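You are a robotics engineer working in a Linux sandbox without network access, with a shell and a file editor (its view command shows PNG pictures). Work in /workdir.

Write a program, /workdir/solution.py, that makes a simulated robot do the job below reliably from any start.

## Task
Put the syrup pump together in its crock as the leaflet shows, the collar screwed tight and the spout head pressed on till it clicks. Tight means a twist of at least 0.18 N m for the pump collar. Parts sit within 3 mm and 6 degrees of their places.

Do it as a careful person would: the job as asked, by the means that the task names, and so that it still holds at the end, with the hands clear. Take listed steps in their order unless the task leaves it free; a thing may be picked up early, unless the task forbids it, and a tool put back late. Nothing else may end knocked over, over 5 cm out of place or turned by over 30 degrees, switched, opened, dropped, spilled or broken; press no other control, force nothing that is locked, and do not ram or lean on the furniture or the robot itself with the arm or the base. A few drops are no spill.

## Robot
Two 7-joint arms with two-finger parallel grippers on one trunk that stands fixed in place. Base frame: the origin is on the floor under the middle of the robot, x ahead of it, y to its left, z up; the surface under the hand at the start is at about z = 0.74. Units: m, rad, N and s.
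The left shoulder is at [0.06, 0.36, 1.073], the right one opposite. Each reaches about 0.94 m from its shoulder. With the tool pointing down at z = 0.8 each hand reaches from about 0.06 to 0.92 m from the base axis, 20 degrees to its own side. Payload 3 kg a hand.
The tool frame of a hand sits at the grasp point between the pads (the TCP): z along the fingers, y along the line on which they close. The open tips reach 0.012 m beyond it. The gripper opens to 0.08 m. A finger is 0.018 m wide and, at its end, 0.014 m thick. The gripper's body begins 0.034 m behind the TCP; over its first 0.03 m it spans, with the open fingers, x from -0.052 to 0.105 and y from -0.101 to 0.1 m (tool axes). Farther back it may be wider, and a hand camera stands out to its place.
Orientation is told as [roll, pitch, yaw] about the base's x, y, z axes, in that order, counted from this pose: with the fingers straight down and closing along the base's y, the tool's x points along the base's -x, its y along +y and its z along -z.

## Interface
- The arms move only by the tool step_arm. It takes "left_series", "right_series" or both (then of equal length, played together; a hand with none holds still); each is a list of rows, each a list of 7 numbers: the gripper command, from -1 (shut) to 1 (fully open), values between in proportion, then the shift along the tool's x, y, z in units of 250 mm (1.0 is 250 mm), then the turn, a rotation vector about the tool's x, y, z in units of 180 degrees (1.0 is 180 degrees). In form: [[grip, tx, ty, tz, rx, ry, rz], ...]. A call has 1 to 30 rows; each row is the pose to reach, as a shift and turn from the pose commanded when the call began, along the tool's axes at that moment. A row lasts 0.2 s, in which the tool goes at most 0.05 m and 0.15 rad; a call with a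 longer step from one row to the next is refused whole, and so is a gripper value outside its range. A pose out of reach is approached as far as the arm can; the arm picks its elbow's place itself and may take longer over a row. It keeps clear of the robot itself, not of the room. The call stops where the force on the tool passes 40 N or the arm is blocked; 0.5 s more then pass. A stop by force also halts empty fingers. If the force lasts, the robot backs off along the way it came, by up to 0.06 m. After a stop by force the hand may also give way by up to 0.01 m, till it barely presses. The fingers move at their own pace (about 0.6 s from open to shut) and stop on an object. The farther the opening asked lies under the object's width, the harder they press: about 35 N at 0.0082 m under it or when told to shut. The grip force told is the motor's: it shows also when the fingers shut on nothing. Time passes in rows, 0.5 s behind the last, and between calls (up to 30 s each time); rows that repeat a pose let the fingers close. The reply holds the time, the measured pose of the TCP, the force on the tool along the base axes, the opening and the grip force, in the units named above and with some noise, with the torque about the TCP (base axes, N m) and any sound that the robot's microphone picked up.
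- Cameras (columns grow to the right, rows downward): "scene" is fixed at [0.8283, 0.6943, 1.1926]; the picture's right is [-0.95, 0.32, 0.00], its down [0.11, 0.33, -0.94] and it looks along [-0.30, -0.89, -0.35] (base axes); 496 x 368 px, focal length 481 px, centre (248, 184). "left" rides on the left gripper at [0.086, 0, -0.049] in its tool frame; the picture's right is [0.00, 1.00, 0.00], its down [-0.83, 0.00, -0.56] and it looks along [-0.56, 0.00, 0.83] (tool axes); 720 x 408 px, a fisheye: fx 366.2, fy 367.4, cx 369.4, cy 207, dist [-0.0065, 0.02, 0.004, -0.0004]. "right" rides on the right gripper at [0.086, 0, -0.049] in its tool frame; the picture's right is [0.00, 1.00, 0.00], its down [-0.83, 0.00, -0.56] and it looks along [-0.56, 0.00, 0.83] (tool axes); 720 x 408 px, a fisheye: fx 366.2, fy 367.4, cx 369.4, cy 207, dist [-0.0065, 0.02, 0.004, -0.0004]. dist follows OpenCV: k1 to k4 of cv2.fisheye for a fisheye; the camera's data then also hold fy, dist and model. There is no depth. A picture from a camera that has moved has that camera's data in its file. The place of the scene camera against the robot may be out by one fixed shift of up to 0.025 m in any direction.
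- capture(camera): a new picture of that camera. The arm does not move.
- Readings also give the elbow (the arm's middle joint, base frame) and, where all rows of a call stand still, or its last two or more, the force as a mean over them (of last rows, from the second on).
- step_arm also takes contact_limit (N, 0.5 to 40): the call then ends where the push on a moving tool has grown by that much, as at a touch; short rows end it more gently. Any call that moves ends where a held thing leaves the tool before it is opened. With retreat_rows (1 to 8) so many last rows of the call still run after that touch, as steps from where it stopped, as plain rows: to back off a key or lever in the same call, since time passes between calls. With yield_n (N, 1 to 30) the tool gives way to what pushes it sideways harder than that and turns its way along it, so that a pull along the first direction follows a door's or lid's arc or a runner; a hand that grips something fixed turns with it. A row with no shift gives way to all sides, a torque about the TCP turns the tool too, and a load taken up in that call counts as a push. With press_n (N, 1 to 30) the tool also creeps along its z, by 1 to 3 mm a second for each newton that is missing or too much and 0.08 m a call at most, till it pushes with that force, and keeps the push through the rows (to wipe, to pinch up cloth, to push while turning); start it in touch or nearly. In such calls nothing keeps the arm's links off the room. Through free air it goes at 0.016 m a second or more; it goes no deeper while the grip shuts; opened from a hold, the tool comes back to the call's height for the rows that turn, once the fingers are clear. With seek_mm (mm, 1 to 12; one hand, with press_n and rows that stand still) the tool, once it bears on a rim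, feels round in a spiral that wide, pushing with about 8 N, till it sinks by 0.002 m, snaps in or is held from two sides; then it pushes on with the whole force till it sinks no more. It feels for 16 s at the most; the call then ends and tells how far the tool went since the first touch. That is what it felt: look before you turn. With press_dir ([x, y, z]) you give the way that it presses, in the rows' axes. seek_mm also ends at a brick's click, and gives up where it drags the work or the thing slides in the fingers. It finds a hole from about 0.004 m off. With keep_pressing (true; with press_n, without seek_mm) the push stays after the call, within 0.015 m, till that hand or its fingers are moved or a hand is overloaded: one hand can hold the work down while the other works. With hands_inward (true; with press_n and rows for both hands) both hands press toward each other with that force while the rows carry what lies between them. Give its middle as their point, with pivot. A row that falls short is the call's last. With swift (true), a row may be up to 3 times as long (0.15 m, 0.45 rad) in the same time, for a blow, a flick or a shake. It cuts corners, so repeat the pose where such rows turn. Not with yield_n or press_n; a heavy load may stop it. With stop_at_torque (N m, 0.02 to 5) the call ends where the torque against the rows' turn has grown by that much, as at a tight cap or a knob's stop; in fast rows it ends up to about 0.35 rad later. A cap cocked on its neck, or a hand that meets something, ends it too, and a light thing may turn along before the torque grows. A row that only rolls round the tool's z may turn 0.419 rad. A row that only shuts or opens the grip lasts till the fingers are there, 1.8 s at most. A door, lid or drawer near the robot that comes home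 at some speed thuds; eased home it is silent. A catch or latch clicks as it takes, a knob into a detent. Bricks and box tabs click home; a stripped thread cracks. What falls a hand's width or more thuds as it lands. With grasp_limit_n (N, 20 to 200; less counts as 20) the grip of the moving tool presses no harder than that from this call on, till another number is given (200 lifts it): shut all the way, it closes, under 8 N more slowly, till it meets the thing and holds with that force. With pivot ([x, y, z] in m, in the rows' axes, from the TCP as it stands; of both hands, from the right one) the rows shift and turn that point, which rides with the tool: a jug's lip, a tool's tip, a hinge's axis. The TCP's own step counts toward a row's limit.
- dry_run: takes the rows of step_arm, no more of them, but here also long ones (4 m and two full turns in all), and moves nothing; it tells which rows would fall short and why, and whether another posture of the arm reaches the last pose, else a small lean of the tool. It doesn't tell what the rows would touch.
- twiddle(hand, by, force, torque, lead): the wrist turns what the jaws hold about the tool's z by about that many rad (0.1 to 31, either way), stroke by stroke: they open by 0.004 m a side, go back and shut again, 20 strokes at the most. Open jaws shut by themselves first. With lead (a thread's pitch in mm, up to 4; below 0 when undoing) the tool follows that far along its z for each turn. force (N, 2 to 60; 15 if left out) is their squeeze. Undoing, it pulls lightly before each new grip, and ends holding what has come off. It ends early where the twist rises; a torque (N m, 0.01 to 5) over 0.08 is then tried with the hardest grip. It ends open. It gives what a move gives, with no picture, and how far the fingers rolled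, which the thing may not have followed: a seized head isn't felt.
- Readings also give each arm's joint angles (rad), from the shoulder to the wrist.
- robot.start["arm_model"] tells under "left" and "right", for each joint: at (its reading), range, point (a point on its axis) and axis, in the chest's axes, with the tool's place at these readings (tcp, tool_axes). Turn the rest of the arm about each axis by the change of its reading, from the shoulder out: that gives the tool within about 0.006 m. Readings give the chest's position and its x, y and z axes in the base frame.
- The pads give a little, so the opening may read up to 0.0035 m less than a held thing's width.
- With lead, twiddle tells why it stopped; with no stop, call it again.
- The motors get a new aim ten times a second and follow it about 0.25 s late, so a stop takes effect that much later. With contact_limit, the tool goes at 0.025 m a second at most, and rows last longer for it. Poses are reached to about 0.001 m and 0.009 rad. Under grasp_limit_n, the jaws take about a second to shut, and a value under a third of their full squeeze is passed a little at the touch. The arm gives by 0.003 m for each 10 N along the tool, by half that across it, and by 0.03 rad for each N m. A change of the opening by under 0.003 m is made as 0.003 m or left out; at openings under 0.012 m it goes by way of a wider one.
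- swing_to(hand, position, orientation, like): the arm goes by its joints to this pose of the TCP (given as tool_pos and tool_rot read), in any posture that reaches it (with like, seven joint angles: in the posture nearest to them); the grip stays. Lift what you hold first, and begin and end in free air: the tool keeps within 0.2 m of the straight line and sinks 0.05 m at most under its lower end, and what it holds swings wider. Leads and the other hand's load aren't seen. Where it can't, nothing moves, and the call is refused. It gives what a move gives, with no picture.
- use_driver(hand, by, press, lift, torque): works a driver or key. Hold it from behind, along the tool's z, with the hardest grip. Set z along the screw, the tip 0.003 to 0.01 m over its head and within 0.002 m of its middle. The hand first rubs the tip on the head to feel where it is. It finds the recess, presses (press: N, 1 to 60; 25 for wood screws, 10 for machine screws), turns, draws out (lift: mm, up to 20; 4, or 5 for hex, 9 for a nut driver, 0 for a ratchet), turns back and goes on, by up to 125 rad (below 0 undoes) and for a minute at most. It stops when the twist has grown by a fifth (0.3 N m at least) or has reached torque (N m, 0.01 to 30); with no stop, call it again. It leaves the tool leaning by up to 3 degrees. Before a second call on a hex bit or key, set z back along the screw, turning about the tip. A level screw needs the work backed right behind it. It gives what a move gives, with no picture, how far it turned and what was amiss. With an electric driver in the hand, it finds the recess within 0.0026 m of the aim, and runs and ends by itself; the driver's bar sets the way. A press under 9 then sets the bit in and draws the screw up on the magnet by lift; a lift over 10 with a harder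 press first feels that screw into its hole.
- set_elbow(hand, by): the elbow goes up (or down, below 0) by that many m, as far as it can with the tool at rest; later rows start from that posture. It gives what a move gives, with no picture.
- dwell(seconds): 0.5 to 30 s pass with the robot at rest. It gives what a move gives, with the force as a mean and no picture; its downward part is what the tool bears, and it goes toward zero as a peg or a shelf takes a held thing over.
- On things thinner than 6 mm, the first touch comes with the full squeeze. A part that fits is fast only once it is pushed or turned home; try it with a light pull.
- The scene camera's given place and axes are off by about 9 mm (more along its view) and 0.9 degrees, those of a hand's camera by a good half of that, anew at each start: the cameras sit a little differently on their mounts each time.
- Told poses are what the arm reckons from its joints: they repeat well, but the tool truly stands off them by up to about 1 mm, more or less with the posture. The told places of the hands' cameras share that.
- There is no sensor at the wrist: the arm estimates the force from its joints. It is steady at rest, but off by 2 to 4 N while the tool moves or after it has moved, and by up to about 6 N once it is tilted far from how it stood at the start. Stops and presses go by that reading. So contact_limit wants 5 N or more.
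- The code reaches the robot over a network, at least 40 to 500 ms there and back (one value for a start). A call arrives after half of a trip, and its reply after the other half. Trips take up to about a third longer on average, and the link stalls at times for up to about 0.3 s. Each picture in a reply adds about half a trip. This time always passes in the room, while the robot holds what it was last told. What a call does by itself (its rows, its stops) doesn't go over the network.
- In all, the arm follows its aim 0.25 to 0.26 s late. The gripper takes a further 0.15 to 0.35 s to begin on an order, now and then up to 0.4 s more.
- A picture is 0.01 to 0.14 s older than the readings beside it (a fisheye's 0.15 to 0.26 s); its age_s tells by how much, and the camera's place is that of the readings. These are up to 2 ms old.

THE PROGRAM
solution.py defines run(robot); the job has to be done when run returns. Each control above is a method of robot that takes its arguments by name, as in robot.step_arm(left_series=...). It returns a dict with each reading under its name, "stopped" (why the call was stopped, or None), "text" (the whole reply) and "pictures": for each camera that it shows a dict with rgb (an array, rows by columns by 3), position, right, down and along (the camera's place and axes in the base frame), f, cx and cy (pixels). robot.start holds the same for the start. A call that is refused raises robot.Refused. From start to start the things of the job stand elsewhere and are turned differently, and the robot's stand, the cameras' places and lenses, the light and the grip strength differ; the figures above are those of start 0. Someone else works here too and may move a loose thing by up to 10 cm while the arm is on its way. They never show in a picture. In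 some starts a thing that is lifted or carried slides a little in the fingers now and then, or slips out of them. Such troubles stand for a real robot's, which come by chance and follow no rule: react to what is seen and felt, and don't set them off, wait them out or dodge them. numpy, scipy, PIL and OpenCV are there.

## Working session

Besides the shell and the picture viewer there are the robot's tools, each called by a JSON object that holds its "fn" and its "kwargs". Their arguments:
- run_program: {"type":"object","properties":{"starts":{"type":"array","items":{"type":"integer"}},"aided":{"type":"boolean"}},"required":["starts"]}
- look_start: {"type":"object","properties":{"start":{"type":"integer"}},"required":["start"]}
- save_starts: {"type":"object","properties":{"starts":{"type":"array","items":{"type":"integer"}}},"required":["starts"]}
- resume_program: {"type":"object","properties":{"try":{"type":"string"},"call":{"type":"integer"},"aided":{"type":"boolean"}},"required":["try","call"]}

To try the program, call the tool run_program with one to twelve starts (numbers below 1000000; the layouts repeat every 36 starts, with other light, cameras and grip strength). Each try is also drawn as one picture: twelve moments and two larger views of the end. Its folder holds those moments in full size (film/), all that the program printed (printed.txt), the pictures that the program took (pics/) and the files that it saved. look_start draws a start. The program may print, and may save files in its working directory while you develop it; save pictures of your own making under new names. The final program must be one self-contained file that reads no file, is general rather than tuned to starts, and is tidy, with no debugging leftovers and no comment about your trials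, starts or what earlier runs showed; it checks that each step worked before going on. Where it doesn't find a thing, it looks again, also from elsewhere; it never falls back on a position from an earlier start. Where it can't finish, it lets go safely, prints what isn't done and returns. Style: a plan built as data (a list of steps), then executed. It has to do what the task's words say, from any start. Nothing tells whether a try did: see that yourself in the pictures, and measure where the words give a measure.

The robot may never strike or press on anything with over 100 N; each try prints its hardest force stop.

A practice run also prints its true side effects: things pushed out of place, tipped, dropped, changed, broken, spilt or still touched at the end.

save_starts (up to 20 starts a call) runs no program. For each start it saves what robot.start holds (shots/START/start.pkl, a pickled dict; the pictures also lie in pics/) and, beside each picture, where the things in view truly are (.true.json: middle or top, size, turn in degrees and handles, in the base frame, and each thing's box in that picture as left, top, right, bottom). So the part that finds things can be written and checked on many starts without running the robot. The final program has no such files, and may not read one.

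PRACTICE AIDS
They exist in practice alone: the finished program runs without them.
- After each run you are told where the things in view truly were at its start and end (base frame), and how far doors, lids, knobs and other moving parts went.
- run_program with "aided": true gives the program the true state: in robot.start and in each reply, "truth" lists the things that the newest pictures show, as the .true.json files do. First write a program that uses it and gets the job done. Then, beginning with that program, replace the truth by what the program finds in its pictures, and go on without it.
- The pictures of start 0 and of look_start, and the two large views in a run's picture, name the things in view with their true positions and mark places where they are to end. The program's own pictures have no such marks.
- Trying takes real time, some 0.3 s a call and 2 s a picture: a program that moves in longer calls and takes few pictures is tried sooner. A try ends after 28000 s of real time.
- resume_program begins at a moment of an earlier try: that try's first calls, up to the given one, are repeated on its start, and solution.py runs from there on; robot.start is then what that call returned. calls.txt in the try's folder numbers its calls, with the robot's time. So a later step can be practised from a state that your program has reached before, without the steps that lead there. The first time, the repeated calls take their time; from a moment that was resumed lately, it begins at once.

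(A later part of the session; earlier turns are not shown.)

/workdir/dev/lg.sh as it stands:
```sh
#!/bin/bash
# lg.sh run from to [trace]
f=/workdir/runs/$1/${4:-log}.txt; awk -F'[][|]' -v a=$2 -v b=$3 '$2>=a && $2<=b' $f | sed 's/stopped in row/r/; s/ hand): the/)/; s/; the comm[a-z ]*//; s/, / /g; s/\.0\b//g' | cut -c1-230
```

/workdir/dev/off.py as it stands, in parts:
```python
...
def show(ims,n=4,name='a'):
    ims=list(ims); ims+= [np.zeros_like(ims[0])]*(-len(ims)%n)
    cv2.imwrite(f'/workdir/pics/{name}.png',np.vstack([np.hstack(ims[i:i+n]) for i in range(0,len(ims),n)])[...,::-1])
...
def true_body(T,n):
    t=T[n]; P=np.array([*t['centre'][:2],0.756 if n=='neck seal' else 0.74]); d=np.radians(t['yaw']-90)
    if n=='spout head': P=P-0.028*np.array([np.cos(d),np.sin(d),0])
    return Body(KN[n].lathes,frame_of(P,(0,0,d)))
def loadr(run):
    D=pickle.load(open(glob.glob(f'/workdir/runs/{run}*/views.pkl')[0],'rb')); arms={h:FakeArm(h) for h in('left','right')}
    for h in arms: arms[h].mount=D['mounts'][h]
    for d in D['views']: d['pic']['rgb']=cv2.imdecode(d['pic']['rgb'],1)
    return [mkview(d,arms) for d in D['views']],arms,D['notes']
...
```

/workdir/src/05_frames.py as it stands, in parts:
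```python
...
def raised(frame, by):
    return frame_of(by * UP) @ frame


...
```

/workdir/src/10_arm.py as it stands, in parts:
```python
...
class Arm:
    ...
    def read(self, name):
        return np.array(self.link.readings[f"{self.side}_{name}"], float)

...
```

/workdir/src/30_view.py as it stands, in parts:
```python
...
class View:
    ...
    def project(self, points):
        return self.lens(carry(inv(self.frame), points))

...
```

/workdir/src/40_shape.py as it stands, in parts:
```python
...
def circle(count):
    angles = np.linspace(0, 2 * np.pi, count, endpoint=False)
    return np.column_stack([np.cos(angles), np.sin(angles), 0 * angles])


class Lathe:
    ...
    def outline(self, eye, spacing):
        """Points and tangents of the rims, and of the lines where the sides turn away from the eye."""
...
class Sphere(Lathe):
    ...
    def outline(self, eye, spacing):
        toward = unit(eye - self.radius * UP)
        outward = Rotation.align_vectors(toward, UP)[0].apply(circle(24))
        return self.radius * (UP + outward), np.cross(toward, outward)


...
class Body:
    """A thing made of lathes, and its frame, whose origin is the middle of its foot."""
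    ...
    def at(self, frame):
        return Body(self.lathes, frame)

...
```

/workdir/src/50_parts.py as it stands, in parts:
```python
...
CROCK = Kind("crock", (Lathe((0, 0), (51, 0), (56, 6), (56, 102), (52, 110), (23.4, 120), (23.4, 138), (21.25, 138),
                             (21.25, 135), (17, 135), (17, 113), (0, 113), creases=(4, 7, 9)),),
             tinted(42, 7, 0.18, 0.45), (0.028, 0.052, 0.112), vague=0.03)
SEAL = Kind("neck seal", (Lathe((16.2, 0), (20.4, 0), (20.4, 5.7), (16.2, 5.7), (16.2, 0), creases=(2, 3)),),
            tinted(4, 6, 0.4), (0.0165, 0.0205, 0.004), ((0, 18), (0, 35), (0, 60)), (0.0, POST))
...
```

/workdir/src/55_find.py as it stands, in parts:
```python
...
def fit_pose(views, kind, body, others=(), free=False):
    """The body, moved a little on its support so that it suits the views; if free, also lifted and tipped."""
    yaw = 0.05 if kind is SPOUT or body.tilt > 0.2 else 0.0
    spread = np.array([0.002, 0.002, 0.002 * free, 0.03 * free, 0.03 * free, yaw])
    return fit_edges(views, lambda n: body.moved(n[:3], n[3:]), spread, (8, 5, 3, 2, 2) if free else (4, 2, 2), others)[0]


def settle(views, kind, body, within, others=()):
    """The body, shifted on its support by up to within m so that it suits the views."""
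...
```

```bash
cd /workdir; for s in 8 11 15 2; do echo "== $s"; grep -n -E "STEP|grasp neck|lowered|on seat|held neck|gripped neck|holds neck|TROUBLE|pushed" runs/041_start$s/log.txt | head -32 | cut -c1-220; done
```

```text
== 8
15:[113|155|v25] STEP neck seal False
16:[113|155|v25] grasp neck seal lay aside left 0.6501 0 0
21:[132|198|v27] holds neck seal 0.0179
25:[156|250|v30] grasp neck seal set down right 1.158 3.747 0
29:[174|289|v33] gripped neck seal [-2.3, -0.5, 0.2] || T [0.44, -0.016, 0.743] tilt 0 yaw -104.0 z [0.74, 0.746] err [1.6, 1.0, -0.3]
31:[176|297|v33] holds neck seal 0.0046
33:[179|304|v33] holds neck seal 0.0046
35:[181|306|v34] held neck seal || T [0.637, -0.003, 0.907] tilt 4 yaw -37.0 z [0.902, 0.912] err [-0.7, 2.3, -0.9]
38:[184|309|v35] held neck seal || T [0.637, -0.003, 0.902] tilt 4 yaw -37.0 z [0.897, 0.907] err [-0.8, 1.9, -0.7]
41:[186|313|v35] lowered neck seal 1.018 [0.0, 0.3] || T [0.637, -0.003, 0.881] tilt 4 yaw -37.0 z [0.876, 0.885]
42:[187|315|v35] holds neck seal 0.0046
44:[201|338|v37] on seat neck seal 0.6414 [-0.585, -0.0613, -1.2976] [-2.0, 4.2, -0.0] || T [0.637, -0.002, 0.88] tilt 6 yaw -37.0 z [0.874, 0.886] err [-1.1, 1.0, -3.3]
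45:[201|338|v37] STEP barrel False
63:[236|408|v42] lowered barrel 85.38 [0.3, -0.3] || T [0.637, -0.001, 0.917] tilt 0 yaw 8.0 z [0.861, 0.973]
67:[242|418|v42] lowered barrel 85.09 [1.5, -0.9] || T [0.637, -0.001, 0.917] tilt 1 yaw 8.0 z [0.861, 0.973]
71:[248|427|v42] lowered barrel 85.29 [-0.2, 0.5] || T [0.635, 0.001, 0.917] tilt 1 yaw 8.0 z [0.861, 0.974]
75:[254|435|v42] lowered barrel 84.79 [0.2, -1.9] || T [0.636, -0.003, 0.917] tilt 0 yaw 8.0 z [0.86, 0.973]
79:[260|444|v42] lowered barrel 85.6 [1.2, -0.3] || T [0.637, 0.0, 0.917] tilt 1 yaw 8.0 z [0.861, 0.973]
83:[266|459|v42] lowered barrel 85.59 [-0.5, 0.2] || T [0.635, 0.0, 0.917] tilt 0 yaw 8.0 z [0.861, 0.973]
87:[272|491|v42] lowered barrel 84.49 [1.5, -1.6] || T [0.637, -0.002, 0.916] tilt 1 yaw 8.0 z [0.86, 0.972]
94:[281|571|v43] lowered barrel 86.13 [0.6, -0.2] || T [0.636, 0.0, 0.917] tilt 1 yaw 7.0 z [0.86, 0.973]
98:[287|579|v43] lowered barrel 87.24 [1.7, -1.2] || T [0.637, 0.0, 0.918] tilt 2 yaw 7.0 z [0.861, 0.975]
102:[293|588|v43] lowered barrel 88.13 [-0.8, 1.5] || T [0.635, 0.002, 0.919] tilt 2 yaw 7.0 z [0.862, 0.976]
106:[298|596|v43] lowered barrel 86.22 [-1.1, -2.3] || T [0.635, -0.002, 0.917] tilt 1 yaw 7.0 z [0.86, 0.974]
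110:[302|602|v43] lowered barrel 87.73 [1.2, 1.5] || T [0.637, 0.003, 0.918] tilt 2 yaw 7.0 z [0.862, 0.975]
114:[308|610|v43] lowered barrel 87.32 [-2.4, -0.3] || T [0.633, 0.001, 0.918] tilt 3 yaw 7.0 z [0.861, 0.975]
118:[314|619|v43] lowered barrel 84.63 [1.4, -3.1] || T [0.637, -0.001, 0.915] tilt 3 yaw 6.0 z [0.858, 0.973]
120:[315|620|v43] TROUBLE the barrel doesn't go in || T [0.637, -0.001, 0.915] tilt 3 yaw 6.0 z [0.858, 0.973]
123:[329|651|v43] STEP barrel True
135:[396|765|v59] on seat barrel 0.4599 [-0.5, -0.2, -3.1] [-1.0, 1.0, -0.0] || T [0.935, 0.2, 0.796] tilt 0 yaw -106.0 z [0.74, 0.852] err [-297.9, -201.0, 30.4]
147:[422|815|v63] TROUBLE the crock is not where it was || T [0.935, 0.2, 0.796] tilt 0 yaw -106.0 z [0.74, 0.852]
149:[435|843|v63] STEP barrel True
== 11
15:[115|148|v25] STEP neck seal False
16:[115|148|v25] grasp neck seal lay aside right 0.6004 0 0
22:[135|197|v27] holds neck seal 0.0179
26:[158|243|v30] grasp neck seal set down right 1.114 2.336 8.538e-07
30:[177|284|v33] gripped neck seal [-1.9, 0.6, 0.1] || T [0.534, -0.244, 0.743] tilt 1 yaw -91.0 z [0.74, 0.747] err [-0.6, 1.2, -0.2]
32:[179|291|v33] holds neck seal 0.0044
34:[182|298|v33] holds neck seal 0.0046
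36:[184|299|v34] held neck seal || T [0.651, -0.101, 0.908] tilt 2 yaw -30.0 z [0.904, 0.912] err [-1.5, 0.6, -0.9]
39:[187|303|v35] held neck seal || T [0.651, -0.101, 0.902] tilt 2 yaw -30.0 z [0.898, 0.906] err [-1.7, 0.6, -0.9]
42:[190|308|v35] lowered neck seal 0.9667 [-0.0, -0.1] || T [0.652, -0.101, 0.881] tilt 2 yaw -30.0 z [0.877, 0.885]
43:[191|310|v35] holds neck seal 0.0046
45:[205|333|v37] on seat neck seal 0.7809 [1.4, -0.5, 1.7] [1.7, 4.3, 0.0] || T [0.652, -0.101, 0.88] tilt 5 yaw -30.0 z [0.875, 0.885] err [-0.5, -0.1, -0.3]
46:[205|333|v37] STEP barrel False
64:[240|398|v42] lowered barrel 86.03 [0.4, -0.2] || T [0.651, -0.1, 0.917] tilt 0 yaw -57.0 z [0.861, 0.973]
68:[246|407|v42] lowered barrel 85.73 [1.3, -0.6] || T [0.651, -0.1, 0.917] tilt 0 yaw -57.0 z [0.861, 0.973]
72:[252|416|v42] lowered barrel 86.13 [-0.9, 0.7] || T [0.649, -0.099, 0.917] tilt 0 yaw -57.0 z [0.861, 0.973]
76:[258|424|v42] lowered barrel 85.93 [-0.0, -1.3] || T [0.65, -0.101, 0.917] tilt 1 yaw -57.0 z [0.861, 0.973]
80:[264|433|v42] lowered barrel 84.43 [1.0, 0.8] || T [0.651, -0.099, 0.916] tilt 1 yaw -57.0 z [0.859, 0.972]
84:[270|442|v42] lowered barrel 82.23 [-0.7, 0.3] || T [0.649, -0.1, 0.913] tilt 0 yaw -57.0 z [0.857, 0.97]
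87:[275|449|v42] lowered barrel 83.93 [1.2, -1.5] || T [0.651, -0.102, 0.915] tilt 1 yaw -57.0 z [0.859, 0.971]
94:[284|465|v43] lowered barrel 81.9 [-0.1, -0.2] || T [0.65, -0.1, 0.913] tilt 1 yaw -58.0 z [0.857, 0.969]
97:[289|479|v43] lowered barrel 83.6 [2.3, 0.4] || T [0.652, -0.1, 0.915] tilt 1 yaw -58.0 z [0.858, 0.971]
101:[293|496|v43] lowered barrel 82.4 [-1.7, 2.2] || T [0.649, -0.098, 0.913] tilt 0 yaw -58.0 z [0.857, 0.97]
105:[299|588|v43] lowered barrel 83.41 [-0.7, -3.1] || T [0.649, -0.103, 0.914] tilt 0 yaw -57.0 z [0.858, 0.971]
109:[305|597|v43] lowered barrel 81.11 [1.1, 0.7] || T [0.651, -0.099, 0.912] tilt 1 yaw -58.0 z [0.856, 0.968]
113:[311|606|v43] lowered barrel 81 [-2.0, 0.5] || T [0.648, -0.1, 0.912] tilt 1 yaw -58.0 z [0.856, 0.969]
117:[317|614|v43] lowered barrel 81.9 [1.5, -2.0] || T [0.652, -0.102, 0.913] tilt 0 yaw -58.0 z [0.857, 0.969]
119:[318|616|v43] TROUBLE the barrel doesn't go in || T [0.652, -0.102, 0.913] tilt 0 yaw -58.0 z [0.857, 0.969]
121:[331|641|v43] STEP barrel True
133:[398|750|v59] on seat barrel 0.4138 [-0.4, 0.3, -3.4] [0.3, -1.4, 0.0] || T [0.741, 0.281, 0.796] tilt 0 yaw -81.0 z [0.74, 0.852] err [-92.7, -381.5, 30.1]
145:[425|803|v63] TROUBLE the crock is not where it was || T [0.741, 0.281, 0.796] tilt 0 yaw -81.0 z [0.74, 0.852]
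147:[439|834|v63] STEP barrel True
== 15
15:[113|136|v25] STEP neck seal False
16:[113|136|v25] grasp neck seal lay aside left 0.6148 0 0
20:[132|175|v27] holds neck seal 0.0179
23:[156|225|v30] grasp neck seal set down right 1.063 1.588 8.538e-07
27:[175|263|v33] gripped neck seal [-1.3, 0.6, 0.0] || T [0.419, -0.079, 0.743] tilt 0 yaw -29.0 z [0.74, 0.746] err [-0.7, 1.0, 0.3]
29:[177|270|v33] holds neck seal 0.0047
31:[180|276|v33] holds neck seal 0.0046
33:[182|277|v34] held neck seal || T [0.6, -0.037, 0.907] tilt 2 yaw -58.0 z [0.904, 0.911] err [-0.7, 1.7, 0.2]
36:[185|280|v35] held neck seal || T [0.601, -0.036, 0.901] tilt 1 yaw -59.0 z [0.898, 0.905] err [-0.7, 0.7, 0.5]
39:[189|286|v35] lowered neck seal 0.1337 [0.2, 0.5] || T [0.601, -0.036, 0.88] tilt 3 yaw -59.0 z [0.875, 0.884]
40:[190|287|v35] holds neck seal 0.0046
42:[204|309|v37] on seat neck seal 0.7887 [0.3, -0.5, 1.6] [2.0, 2.6, 0.0] || T [0.601, -0.036, 0.88] tilt 3 yaw -58.0 z [0.875, 0.884] err [-0.1, 0.2, -0.4]
43:[204|309|v37] STEP barrel False
61:[239|376|v42] lowered barrel 85.86 [0.3, -0.3] || T [0.6, -0.035, 0.917] tilt 0 yaw -6.0 z [0.861, 0.973]
65:[243|382|v42] lowered barrel 83.66 [1.4, 0.0] || T [0.601, -0.034, 0.915] tilt 1 yaw -7.0 z [0.858, 0.971]
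69:[249|390|v42] lowered barrel 83.37 [-0.3, 0.4] || T [0.599, -0.034, 0.914] tilt 1 yaw -6.0 z [0.858, 0.971]
73:[255|398|v42] lowered barrel 82.77 [0.1, -0.8] || T [0.6, -0.035, 0.914] tilt 1 yaw -7.0 z [0.858, 0.97]
77:[259|406|v42] lowered barrel 82.37 [1.0, 0.5] || T [0.6, -0.034, 0.914] tilt 1 yaw -6.0 z [0.857, 0.97]
81:[265|420|v42] lowered barrel 82.37 [-0.4, -0.1] || T [0.599, -0.034, 0.913] tilt 1 yaw -6.0 z [0.857, 0.97]
85:[271|451|v42] lowered barrel 81.66 [0.6, -1.0] || T [0.6, -0.035, 0.913] tilt 1 yaw -6.0 z [0.856, 0.969]
92:[280|535|v43] lowered barrel 81.29 [0.6, -0.2] || T [0.6, -0.034, 0.912] tilt 1 yaw -6.0 z [0.856, 0.969]
96:[286|543|v43] lowered barrel 79.39 [2.9, -0.6] || T [0.602, -0.035, 0.91] tilt 1 yaw -6.0 z [0.854, 0.967]
100:[292|551|v43] lowered barrel 79.8 [-0.4, 1.2] || T [0.6, -0.034, 0.911] tilt 0 yaw -6.0 z [0.855, 0.967]
104:[298|559|v43] lowered barrel 81.49 [-1.4, -2.2] || T [0.6, -0.037, 0.912] tilt 1 yaw -6.0 z [0.856, 0.969]
108:[304|567|v43] lowered barrel 79.79 [0.6, 1.7] || T [0.602, -0.034, 0.911] tilt 1 yaw -6.0 z [0.855, 0.968]
112:[310|575|v43] lowered barrel 80.59 [-2.5, -0.6] || T [0.599, -0.036, 0.912] tilt 1 yaw -6.0 z [0.855, 0.968]
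116:[316|583|v43] lowered barrel 80.59 [1.8, -2.2] || T [0.602, -0.037, 0.912] tilt 0 yaw -6.0 z [0.856, 0.968]
118:[317|584|v43] TROUBLE the barrel doesn't go in || T [0.602, -0.037, 0.912] tilt 0 yaw -6.0 z [0.856, 0.968]
120:[330|612|v43] STEP barrel True
132:[397|712|v59] on seat barrel 0.4644 [0.7, 0.8, -4.9] [3.5, 0.9, -0.0] || T [0.833, 0.01, 0.796] tilt 0 yaw -172.0 z [0.74, 0.852] err [-233.7, -47.5, 28.7]
144:[423|758|v63] TROUBLE the crock is not where it was || T [0.833, 0.01, 0.796] tilt 0 yaw -172.0 z [0.74, 0.852]
146:[436|784|v63] STEP barrel True
== 2
15:[117|144|v25] STEP neck seal False
16:[117|144|v25] grasp neck seal lay aside left 0.8407 0 0
21:[136|185|v27] holds neck seal 0.0179
24:[159|226|v30] grasp neck seal set down right 1.199 4.174 0
28:[179|268|v33] gripped neck seal [-0.6, 0.8, -0.1] || T [0.506, 0.079, 0.743] tilt 0 yaw -138.0 z [0.74, 0.746] err [-0.0, 0.3, -0.0]
30:[181|275|v33] holds neck seal 0.0047
32:[184|282|v33] holds neck seal 0.0047
34:[186|283|v34] held neck seal || T [0.601, -0.107, 0.906] tilt 4 yaw 146.0 z [0.901, 0.91] err [0.6, 0.1, -0.8]
37:[189|286|v35] held neck seal || T [0.6, -0.107, 0.902] tilt 4 yaw 146.0 z [0.897, 0.906] err [0.8, 0.4, -0.9]
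40:[193|292|v35] lowered neck seal 0.5721 [-0.0, -0.1] || T [0.601, -0.106, 0.88] tilt 4 yaw 146.0 z [0.875, 0.885]
41:[194|294|v35] holds neck seal 0.0047
43:[208|316|v37] on seat neck seal 0.823 [-0.5, 0.0, 0.2] [-1.5, 0.2, 0.0] || T [0.601, -0.106, 0.879] tilt 0 yaw 146.0 z [0.875, 0.882] err [-0.4, -0.2, -0.8]
44:[208|316|v37] STEP barrel False
61:[242|390|v42] lowered barrel 1.125 [-0.2, 0.1] || T [0.6, -0.106, 0.832] tilt 0 yaw -30.0 z [0.776, 0.888]
66:[259|417|v43] pushed 0.2 || T [0.601, -0.106, 0.829] tilt 0 yaw -29.0 z [0.773, 0.885]
68:[270|438|v45] on seat barrel 0.7469 [-0.4, -0.4, 0.5] [-1.1, -0.7, 0.0] || T [0.601, -0.106, 0.83] tilt 0 yaw -29.0 z [0.774, 0.886] err [-0.1, 0.5, 0.0]
69:[270|438|v45] STEP ball False
85:[305|574|v50] lowered ball 1.001 [0.0, 0.1] || T [0.602, -0.107, 0.895] tilt 0 yaw -22.0 z [0.887, 0.903]
90:[316|595|v51] STEP spring False
106:[351|663|v56] lowered spring 0.7853 [-0.7, 0.1] || T [0.6, -0.107, 0.875] tilt 1 yaw -110.0 z [0.85, 0.9]
110:[362|684|v57] STEP plunger False
127:[395|744|v62] lowered plunger -0.3046 [0.9, 0.1] || T [0.601, -0.106, 0.89] tilt 0 yaw -173.0 z [0.85, 0.93]
130:[410|767|v64] on seat plunger 0.7388 [0.7, 0.2, 0.7] [0.0, 0.0, 0.0] || T [0.601, -0.106, 0.89] tilt 0 yaw -173.0 z [0.851, 0.93] err [0.4, -0.5, 0.2]
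131:[410|767|v64] STEP collar False
148:[443|829|v69] lowered collar 0.2298 [-0.3, -0.2] || T [0.601, -0.106, 0.888] tilt 0 yaw -22.0 z [0.876, 0.9]
151:[458|853|v71] on seat collar 0.812 [-0.0, -0.0, 9.2] [0.1, 0.2, 0.0] || T [0.601, -0.106, 0.888] tilt 0 yaw -22.0 z [0.876, 0.9] err [-0.0, -0.5, 0.6]
166:[511|1085|v74] on seat collar 0.8016 [-0.0, 0.1, -0.3] [-0.1, 0.1, -0.0] || T [0.601, -0.105, 0.879] tilt 0 yaw -33.0 z [0.867, 0.891] err [0.1, 0.2, 0.1]
167:[511|1085|v74] STEP portion ring False
185:[545|1151|v79] lowered portion ring 1.575 [0.1, 0.2] || T [0.601, -0.104, 0.899] tilt 0 yaw 176.0 z [0.891, 0.906]
188:[560|1174|v81] on seat portion ring 0.7933 [-0.1, -0.3, 0.2] [-0.6, 0.2, 0.0] || T [0.601, -0.105, 0.899] tilt 0 yaw 176.0 z [0.891, 0.906] err [0.2, -0.3, -0.3]
189:[560|1174|v81] STEP spout head False
208:[597|1243|v87] lowered spout head 1.094 [0.3, -0.3] || T [0.582, -0.084, 0.942] tilt 1 yaw -136.0 z [0.926, 0.958]
```

```bash
cd /workdir; cat dev/v.py; sed -n 1,200p dev/off.py; dev/lg.sh 041_start11 183 195 trace; dev/lg.sh 041_start11 236 244 trace
```

```text
exec(open('/workdir/dev/off.py').read())
# v.py run zoom idx[:name] ...
ims=[]
for a in sys.argv[1:]:
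    if '_start' in a: V,arms,N=loadr(a); continue
    if a.startswith('z'): zoom=float(a[1:]); continue
    i,_,n=a.partition(':'); v=V[int(i)]; P=v.hand[:3,3] if not n else (lambda t:[*t['centre'][:2],t['foot_top_z'][1]])([t for k,t in v.d['T'].items() if n in k][0])
    ims.append(crop(v,P,zoom=zoom)); cv2.putText(ims[-1],a,(4,14),0,0.5,(255,255,0))
show(ims,min(4,len(ims)))
"""offline harness: execs the src modules, loads saved views"""
import glob,pickle,sys,time
for f in sorted(glob.glob('/workdir/src/[0-6]*.py')): exec(compile(open(f).read(),f,'exec'))
np.set_printoptions(precision=4,suppress=True,linewidth=200)
cv2.setNumThreads(1)
class FakeLink:
    def __init__(s,k=0): s.readings=pickle.load(open(f'/workdir/shots/{k}/start.pkl','rb'))
def FakeArm(side): return Arm(FakeLink(),side)
def mkview(d,arms):
    h=d['hand']; a=arms[h]; p=d['pose'] if 'pose' in d else np.array([*d['pos'],*d['rot']]); a.link.readings.update({h+'_tool_pos':p[:3],h+'_tool_rot':p[3:],h+'_opening':d['w']}); v=View(d['pic'],a); v.tag=d.get('tag'); v.p=p; v.w=d['w']; v.d=d; return v
def load(s):
    D=pickle.load(open(sorted(glob.glob(f'/workdir/runs/*_start{s}/data.pkl'))[-1],'rb')); arms={h:FakeArm(h) for h in('left','right')}
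    return [mkview(d,arms) for d in D['views']],arms,D['T']
STARTS=[2,5,6,7,8,12,13,18,22,24,32,34]
def overlay(view,bodies,size=300,zoom=None,others=()):
    P=np.vstack([b.outline(view,[o for o in (*bodies,*others) if o is not b])[1] for b in bodies])
    if not len(P): return np.zeros((size,size,3),'u1')
    c=(P.min(0)+P.max(0))/2; z=zoom or size/(np.ptp(P,axis=0).max()+16)
    M=np.array([[-z,0,size/2+z*c[0]],[0,-z,size/2+z*c[1]]])
    im=cv2.warpAffine(view.rgb,M,(size,size),flags=cv2.INTER_CUBIC)
    for p in P@M[:,:2].T+M[:,2]: cv2.circle(im,(int(p[0]*16),int(p[1]*16)),14,(255,0,255),-1,cv2.LINE_AA,4)
    return im
def show(ims,n=4,name='a'):
    ims=list(ims); ims+= [np.zeros_like(ims[0])]*(-len(ims)%n)
    cv2.imwrite(f'/workdir/pics/{name}.png',np.vstack([np.hstack(ims[i:i+n]) for i in range(0,len(ims),n)])[...,::-1])
def loadc(s):
    V,arms,T=load(s); M=pickle.load(open('/workdir/dev/mounts.pkl','rb'))[s]
    for h in arms: arms[h].mount=M[0][h]
    return V,arms,T
def tomo(items,rr,zr,res=0.25,nang=72):
    r=np.arange(rr[0],rr[1],res)/1e3; z=np.arange(zr[1],zr[0],-res)/1e3; acc=np.zeros((len(z),len(r))); cnt=acc+1e-3
    an=np.linspace(0,2*np.pi,nang,endpoint=False); U=np.stack([np.cos(an),np.sin(an),0*an],-1); Tn=np.stack([-np.sin(an),np.cos(an),0*an],-1)
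    for v,fr in items:
        P=carry(fr,r[None,:,None,None]*U+z[:,None,None,None]*UP); p=v.project(P); t=unit(v.project(P[::4,::4]+1e-4*Tn@fr[:3,:3].T)-p[::4,::4]); t=np.repeat(np.repeat(t,4,0),4,1)[:len(z),:len(r)]
        n=t[...,::-1]*[1,-1]; g=[np.linalg.norm(sample(v.smooth,p+(k+.5)*n)-sample(v.smooth,p+(k-.5)*n),axis=-1) for k in(-1.5,0,1.5)]
        e=(g[1]-0.5*(g[0]+g[2]))/(np.maximum(np.maximum(g[0],g[2]),g[1])+4*v.grain); ok=v.shows(p); acc+=(e*ok).sum(-1); cnt+=ok.sum(-1)
    return acc/cnt,r*1e3,z*1e3
def tomo_img(a,r,z,zoom=2,peaks=True):
    from scipy.ndimage import maximum_filter
    im=cv2.applyColorMap(np.clip(a/a.max()*255,0,255).astype('u1'),cv2.COLORMAP_INFERNO)[...,::-1]; im=np.ascontiguousarray(cv2.resize(im,None,fx=zoom,fy=zoom))
    pk=np.argwhere((a==maximum_filter(a,7))&(a>0.25*a.max())); pk=sorted(pk,key=lambda p:-a[p[0],p[1]])[:10]
    print([(float(round(r[j],2)),float(round(z[i],2)),float(round(a[i,j],2))) for i,j in pk])
    for i,j in pk: cv2.putText(im,f'{r[j]:.1f},{z[i]:.1f}',(int(j*zoom)+4,int(i*zoom)),0,0.38,(0,255,255))
    return im
KN={'syrup crock':CROCK,'neck seal':SEAL,'pump barrel':BARREL,'valve ball':BALL,'pump spring':SPRING,'pump plunger':PLUNGER,'portion ring':RING,'pump collar':COLLAR,'spout head':SPOUT}
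def true_body(T,n):
    t=T[n]; P=np.array([*t['centre'][:2],0.756 if n=='neck seal' else 0.74]); d=np.radians(t['yaw']-90)
    if n=='spout head': P=P-0.028*np.array([np.cos(d),np.sin(d),0])
    return Body(KN[n].lathes,frame_of(P,(0,0,d)))
def loadr(run):
    D=pickle.load(open(glob.glob(f'/workdir/runs/{run}*/views.pkl')[0],'rb')); arms={h:FakeArm(h) for h in('left','right')}
    for h in arms: arms[h].mount=D['mounts'][h]
    for d in D['views']: d['pic']['rgb']=cv2.imdecode(d['pic']['rgb'],1)
    return [mkview(d,arms) for d in D['views']],arms,D['notes']
def crop(v,P,size=400,zoom=2.5):
    c=v.project(np.array(P,float)); M=np.array([[-zoom,0,size/2+zoom*c[0]],[0,-zoom,size/2+zoom*c[1]]]); return cv2.warpAffine(v.rgb,M,(size,size),flags=cv2.INTER_CUBIC)
def note(*a,**k): pass
[185|301.1] step_arm 1  r [0.6494 -0.1181 0.9113] [0 0.007 3.019] [-0.7 0.2 0.1] 0.0046 33.7 Mz -0.2   T [0.651 -0.101 0.901] 2 -30
[188|304.8] step_arm 2  r [0.6497 -0.1185 0.8956] [0.009 0.003 3.019] [-1.1 1 0.6] 0.0046 34 Mz -0.04   T [0.652 -0.101 0.885] 2 -30
[189|306.1] step_arm 1  r [0.6496 -0.1183 0.8956] [-0.004 -0.002 3.011] [-1 0.3 -0.5] 0.0046 34.3 Mz -0.13   T [0.652 -0.101 0.886] 2 -31
[190|308.2] step_arm 5 contact_limit=6 r [0.6497 -0.1183 0.8907] [-0.003 -0.002 3.02] [-0.8 0.3 -0.5] 0.0046 34.3 Mz -0.13 r 5 (right) force on the tool changed  T [0.652 -0.101 0.881] 2 -30
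[191|309.7] step_arm 3  r [0.6498 -0.1183 0.8907] [-0.003 -0.002 3.02] [-0.5 0.3 -0.7] 0.0046 33.6 Mz -0.13   T [0.652 -0.101 0.881] 2 -30
[192|310.8] step_arm 1  r [0.6502 -0.1183 0.8918] [-0.003 -0.002 3.02] [-0.1 0.7 -0.7] 0.0046 34.1 Mz -0.15   T [0.652 -0.101 0.882] 2 -30
[193|312.6] step_arm 3  r [0.6502 -0.1183 0.8917] [-0.003 -0.002 3.02] [-0.2 0.8 -0.6] 0.0156 0 Mz -0.15   T [0.652 -0.101 0.88] 5 -30
[194|314.3] step_arm 4  r [0.6501 -0.1185 0.9062] [-0.003 -0.002 3.02] [-0.3 0.3 -1.2] 0.0156 0.1 Mz -0.07   T [0.652 -0.101 0.88] 5 -30
[195|316] step_arm 4  r [0.6497 -0.118 0.9512] [-0.003 -0.002 3.018] [-1.1 1.1 -0.9] 0.0156 0 Mz -0.16   T [0.652 -0.101 0.88] 5 -30
[236|390.3] step_arm 2  l [0.6502 -0.0998 1.0015] [-0.005 -0.004 -1.966] [-0.5 -1.5 -0.3] 0.0444 34.1 Mz 0.39   T [0.65 -0.1 0.942] 0 -58
[237|391.4] step_arm 1  l [0.6504 -0.1002 1.003] [-0.005 -0.004 -1.958] [-1 -2.2 -1.2] 0.0444 33.5 Mz 0.27   T [0.65 -0.1 0.943] 0 -57
[238|392.5] step_arm 1  l [0.6504 -0.1 1.0011] [-0.005 -0.003 -1.956] [-0.1 -1.5 -0.8] 0.0444 34.4 Mz 0.33   T [0.65 -0.1 0.942] 0 -57
[239|396.7] step_arm 30 contact_limit=6 l [0.6507 -0.1002 0.9766] [-0.007 -0.004 -1.963] [-0.5 0.1 0.3] 0.0444 33.9 Mz 0.35 r 16 (left) force on the tool changed  T [0.651 -0.1 0.917] 0 -57
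[240|398.4] step_arm 30 contact_limit=6 l [0.6507 -0.1002 0.9766] [-0.007 -0.004 -1.963] [-0.3 0.1 0] 0.0444 34.4 Mz 0.36 r 4 (left) force on the tool changed   T [0.651 -0.1 0.917] 0 -57
[241|399.9] step_arm 3  l [0.6507 -0.1002 0.9766] [-0.007 -0.004 -1.963] [-0.5 0.2 0.3] 0.0444 33.9 Mz 0.35   T [0.651 -0.1 0.917] 0 -57
[242|401] step_arm 1  l [0.6512 -0.0996 0.9801] [-0.007 -0.004 -1.963] [0 -0.8 -1.9] 0.0444 33.6 Mz 0.09   T [0.651 -0.099 0.921] 0 -57
[243|402.2] step_arm 1  l [0.6517 -0.0999 0.9802] [-0.012 -0.004 -1.959] [0.8 -2.1 -1.3] 0.0444 34.4 Mz 0.24   T [0.651 -0.1 0.921] 0 -57
[244|403.3] step_arm 1  l [0.652 -0.101 0.9816] [-0.012 -0.004 -1.959] [-0.8 -0.8 -1.9] 0.0444 34.4 Mz 0.33   T [0.652 -0.101 0.922] 0 -57
```

```bash
cd /workdir; python3 dev/v.py 041_start11 z4 35:seal 36:seal 37:seal 43:seal 041_start8 35:seal 36:seal 37:seal 43:seal 041_start2 35:seal 36:seal 37:seal 42:seal
```

```text
(no output)
```

View /workdir/pics/a.png

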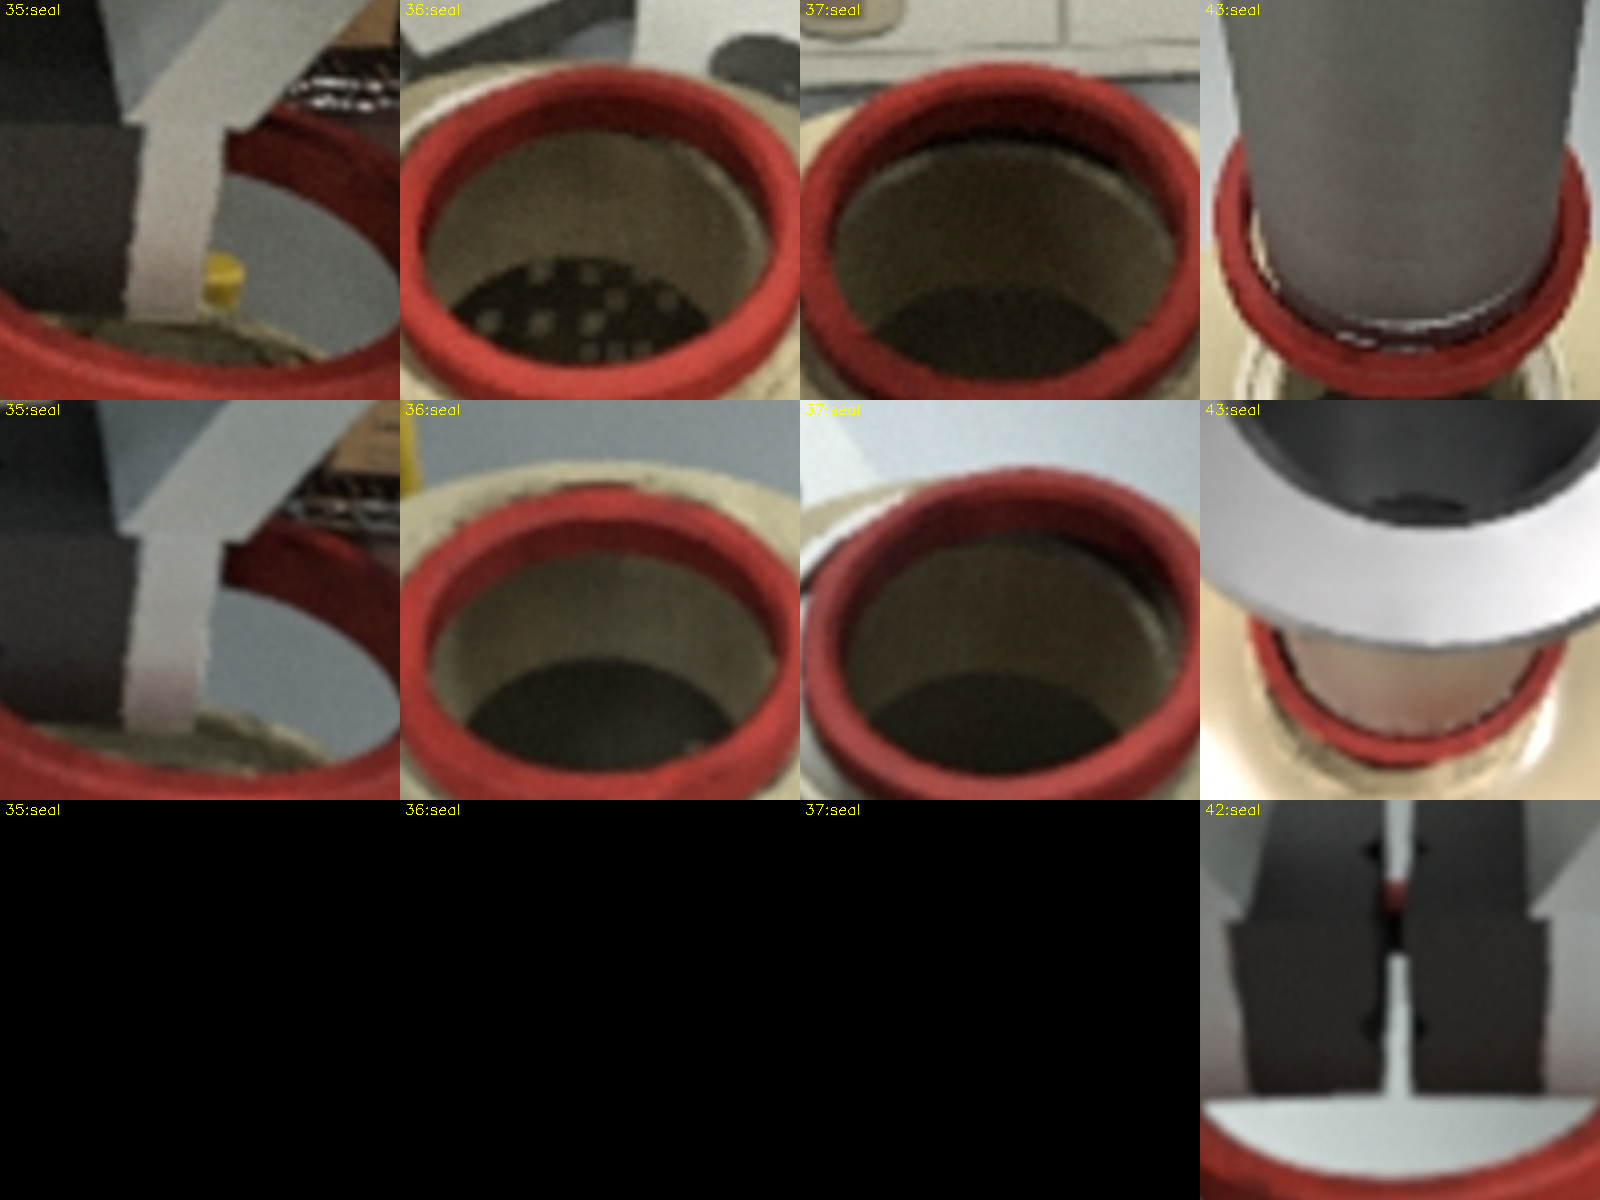

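```bash
cd /workdir; cat > dev/s1.py <<'E'
exec(open('/workdir/dev/off.py').read())
ims=[]
for run,idx in [('041_start11',(36,37)),('041_start8',(36,37)),('041_start15',(36,37)),('041_start2',(36,37))]:
    V,arms,N=loadr(run); vs=[V[i] for i in idx]; T=vs[0].d['T']
    crock=true_body(T,'syrup crock'); seal=Body(SEAL.lathes,raised(crock.frame,0.135))
    crock=settle(vs,CROCK,crock,0.004,(seal,)); seal=seal.at(raised(crock.frame,0.136))
    s=fit_pose(vs,SEAL,seal,(crock,),free=True)
    print(run,(crock.foot-true_body(T,'syrup crock').foot)*1e3,(s.foot-crock.foot)*1e3,np.degrees(s.tilt),T['neck seal'])
    for v in vs:
        c=v.project(s.middle); z=2.6; M=np.array([[-z,0,200+z*c[0]],[0,-z,200+z*c[1]]]); im=cv2.warpAffine(v.rgb,M,(400,400),flags=cv2.INTER_CUBIC); ims.append(im.copy())
        for b,o,col in((s,crock,(0,255,255)),(crock,s,(255,0,255))):
            for p in b.outline(v,(o,))[1]@M[:,:2].T+M[:,2]: cv2.circle(im,(int(p[0]*16),int(p[1]*16)),14,col,-1,cv2.LINE_AA,4)
        ims.append(im)
show(ims)
E
python3 dev/s1.py
```

```text
041_start11 [-0.1028 -0.4999  0.    ] [  1.7281  -0.7428 136.8059] 4.408403322586949 {'name': 'neck seal', 'centre': [0.652, -0.101, 0.88], 'size': [0.041, 0.041, 0.006], 'yaw': -30.0, 'tilt': 5, 'foot_top_z': [0.875, 0.885]}
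041_start8 [ 0.2901 -0.8236  0.    ] [ -0.5077  -0.6668 136.9807] 4.215950544141554 {'name': 'neck seal', 'centre': [0.637, -0.002, 0.88], 'size': [0.041, 0.041, 0.006], 'yaw': -37.0, 'tilt': 6, 'foot_top_z': [0.874, 0.886]}
041_start15 [-0.5134 -0.1176  0.    ] [  0.3887  -0.8591 136.6179] 3.278215047303092 {'name': 'neck seal', 'centre': [0.601, -0.036, 0.88], 'size': [0.041, 0.041, 0.006], 'yaw': -58.0, 'tilt': 3, 'foot_top_z': [0.875, 0.884]}
041_start2 [-0.2825  0.3885  0.    ] [  0.7766  -0.2616 136.4049] 1.0008782563553635 {'name': 'neck seal', 'centre': [0.38, 0.5, 1.108], 'size': [0.041, 0.041, 0.006], 'yaw': -2.0, 'tilt': 0, 'foot_top_z': [1.105, 1.111]}
```

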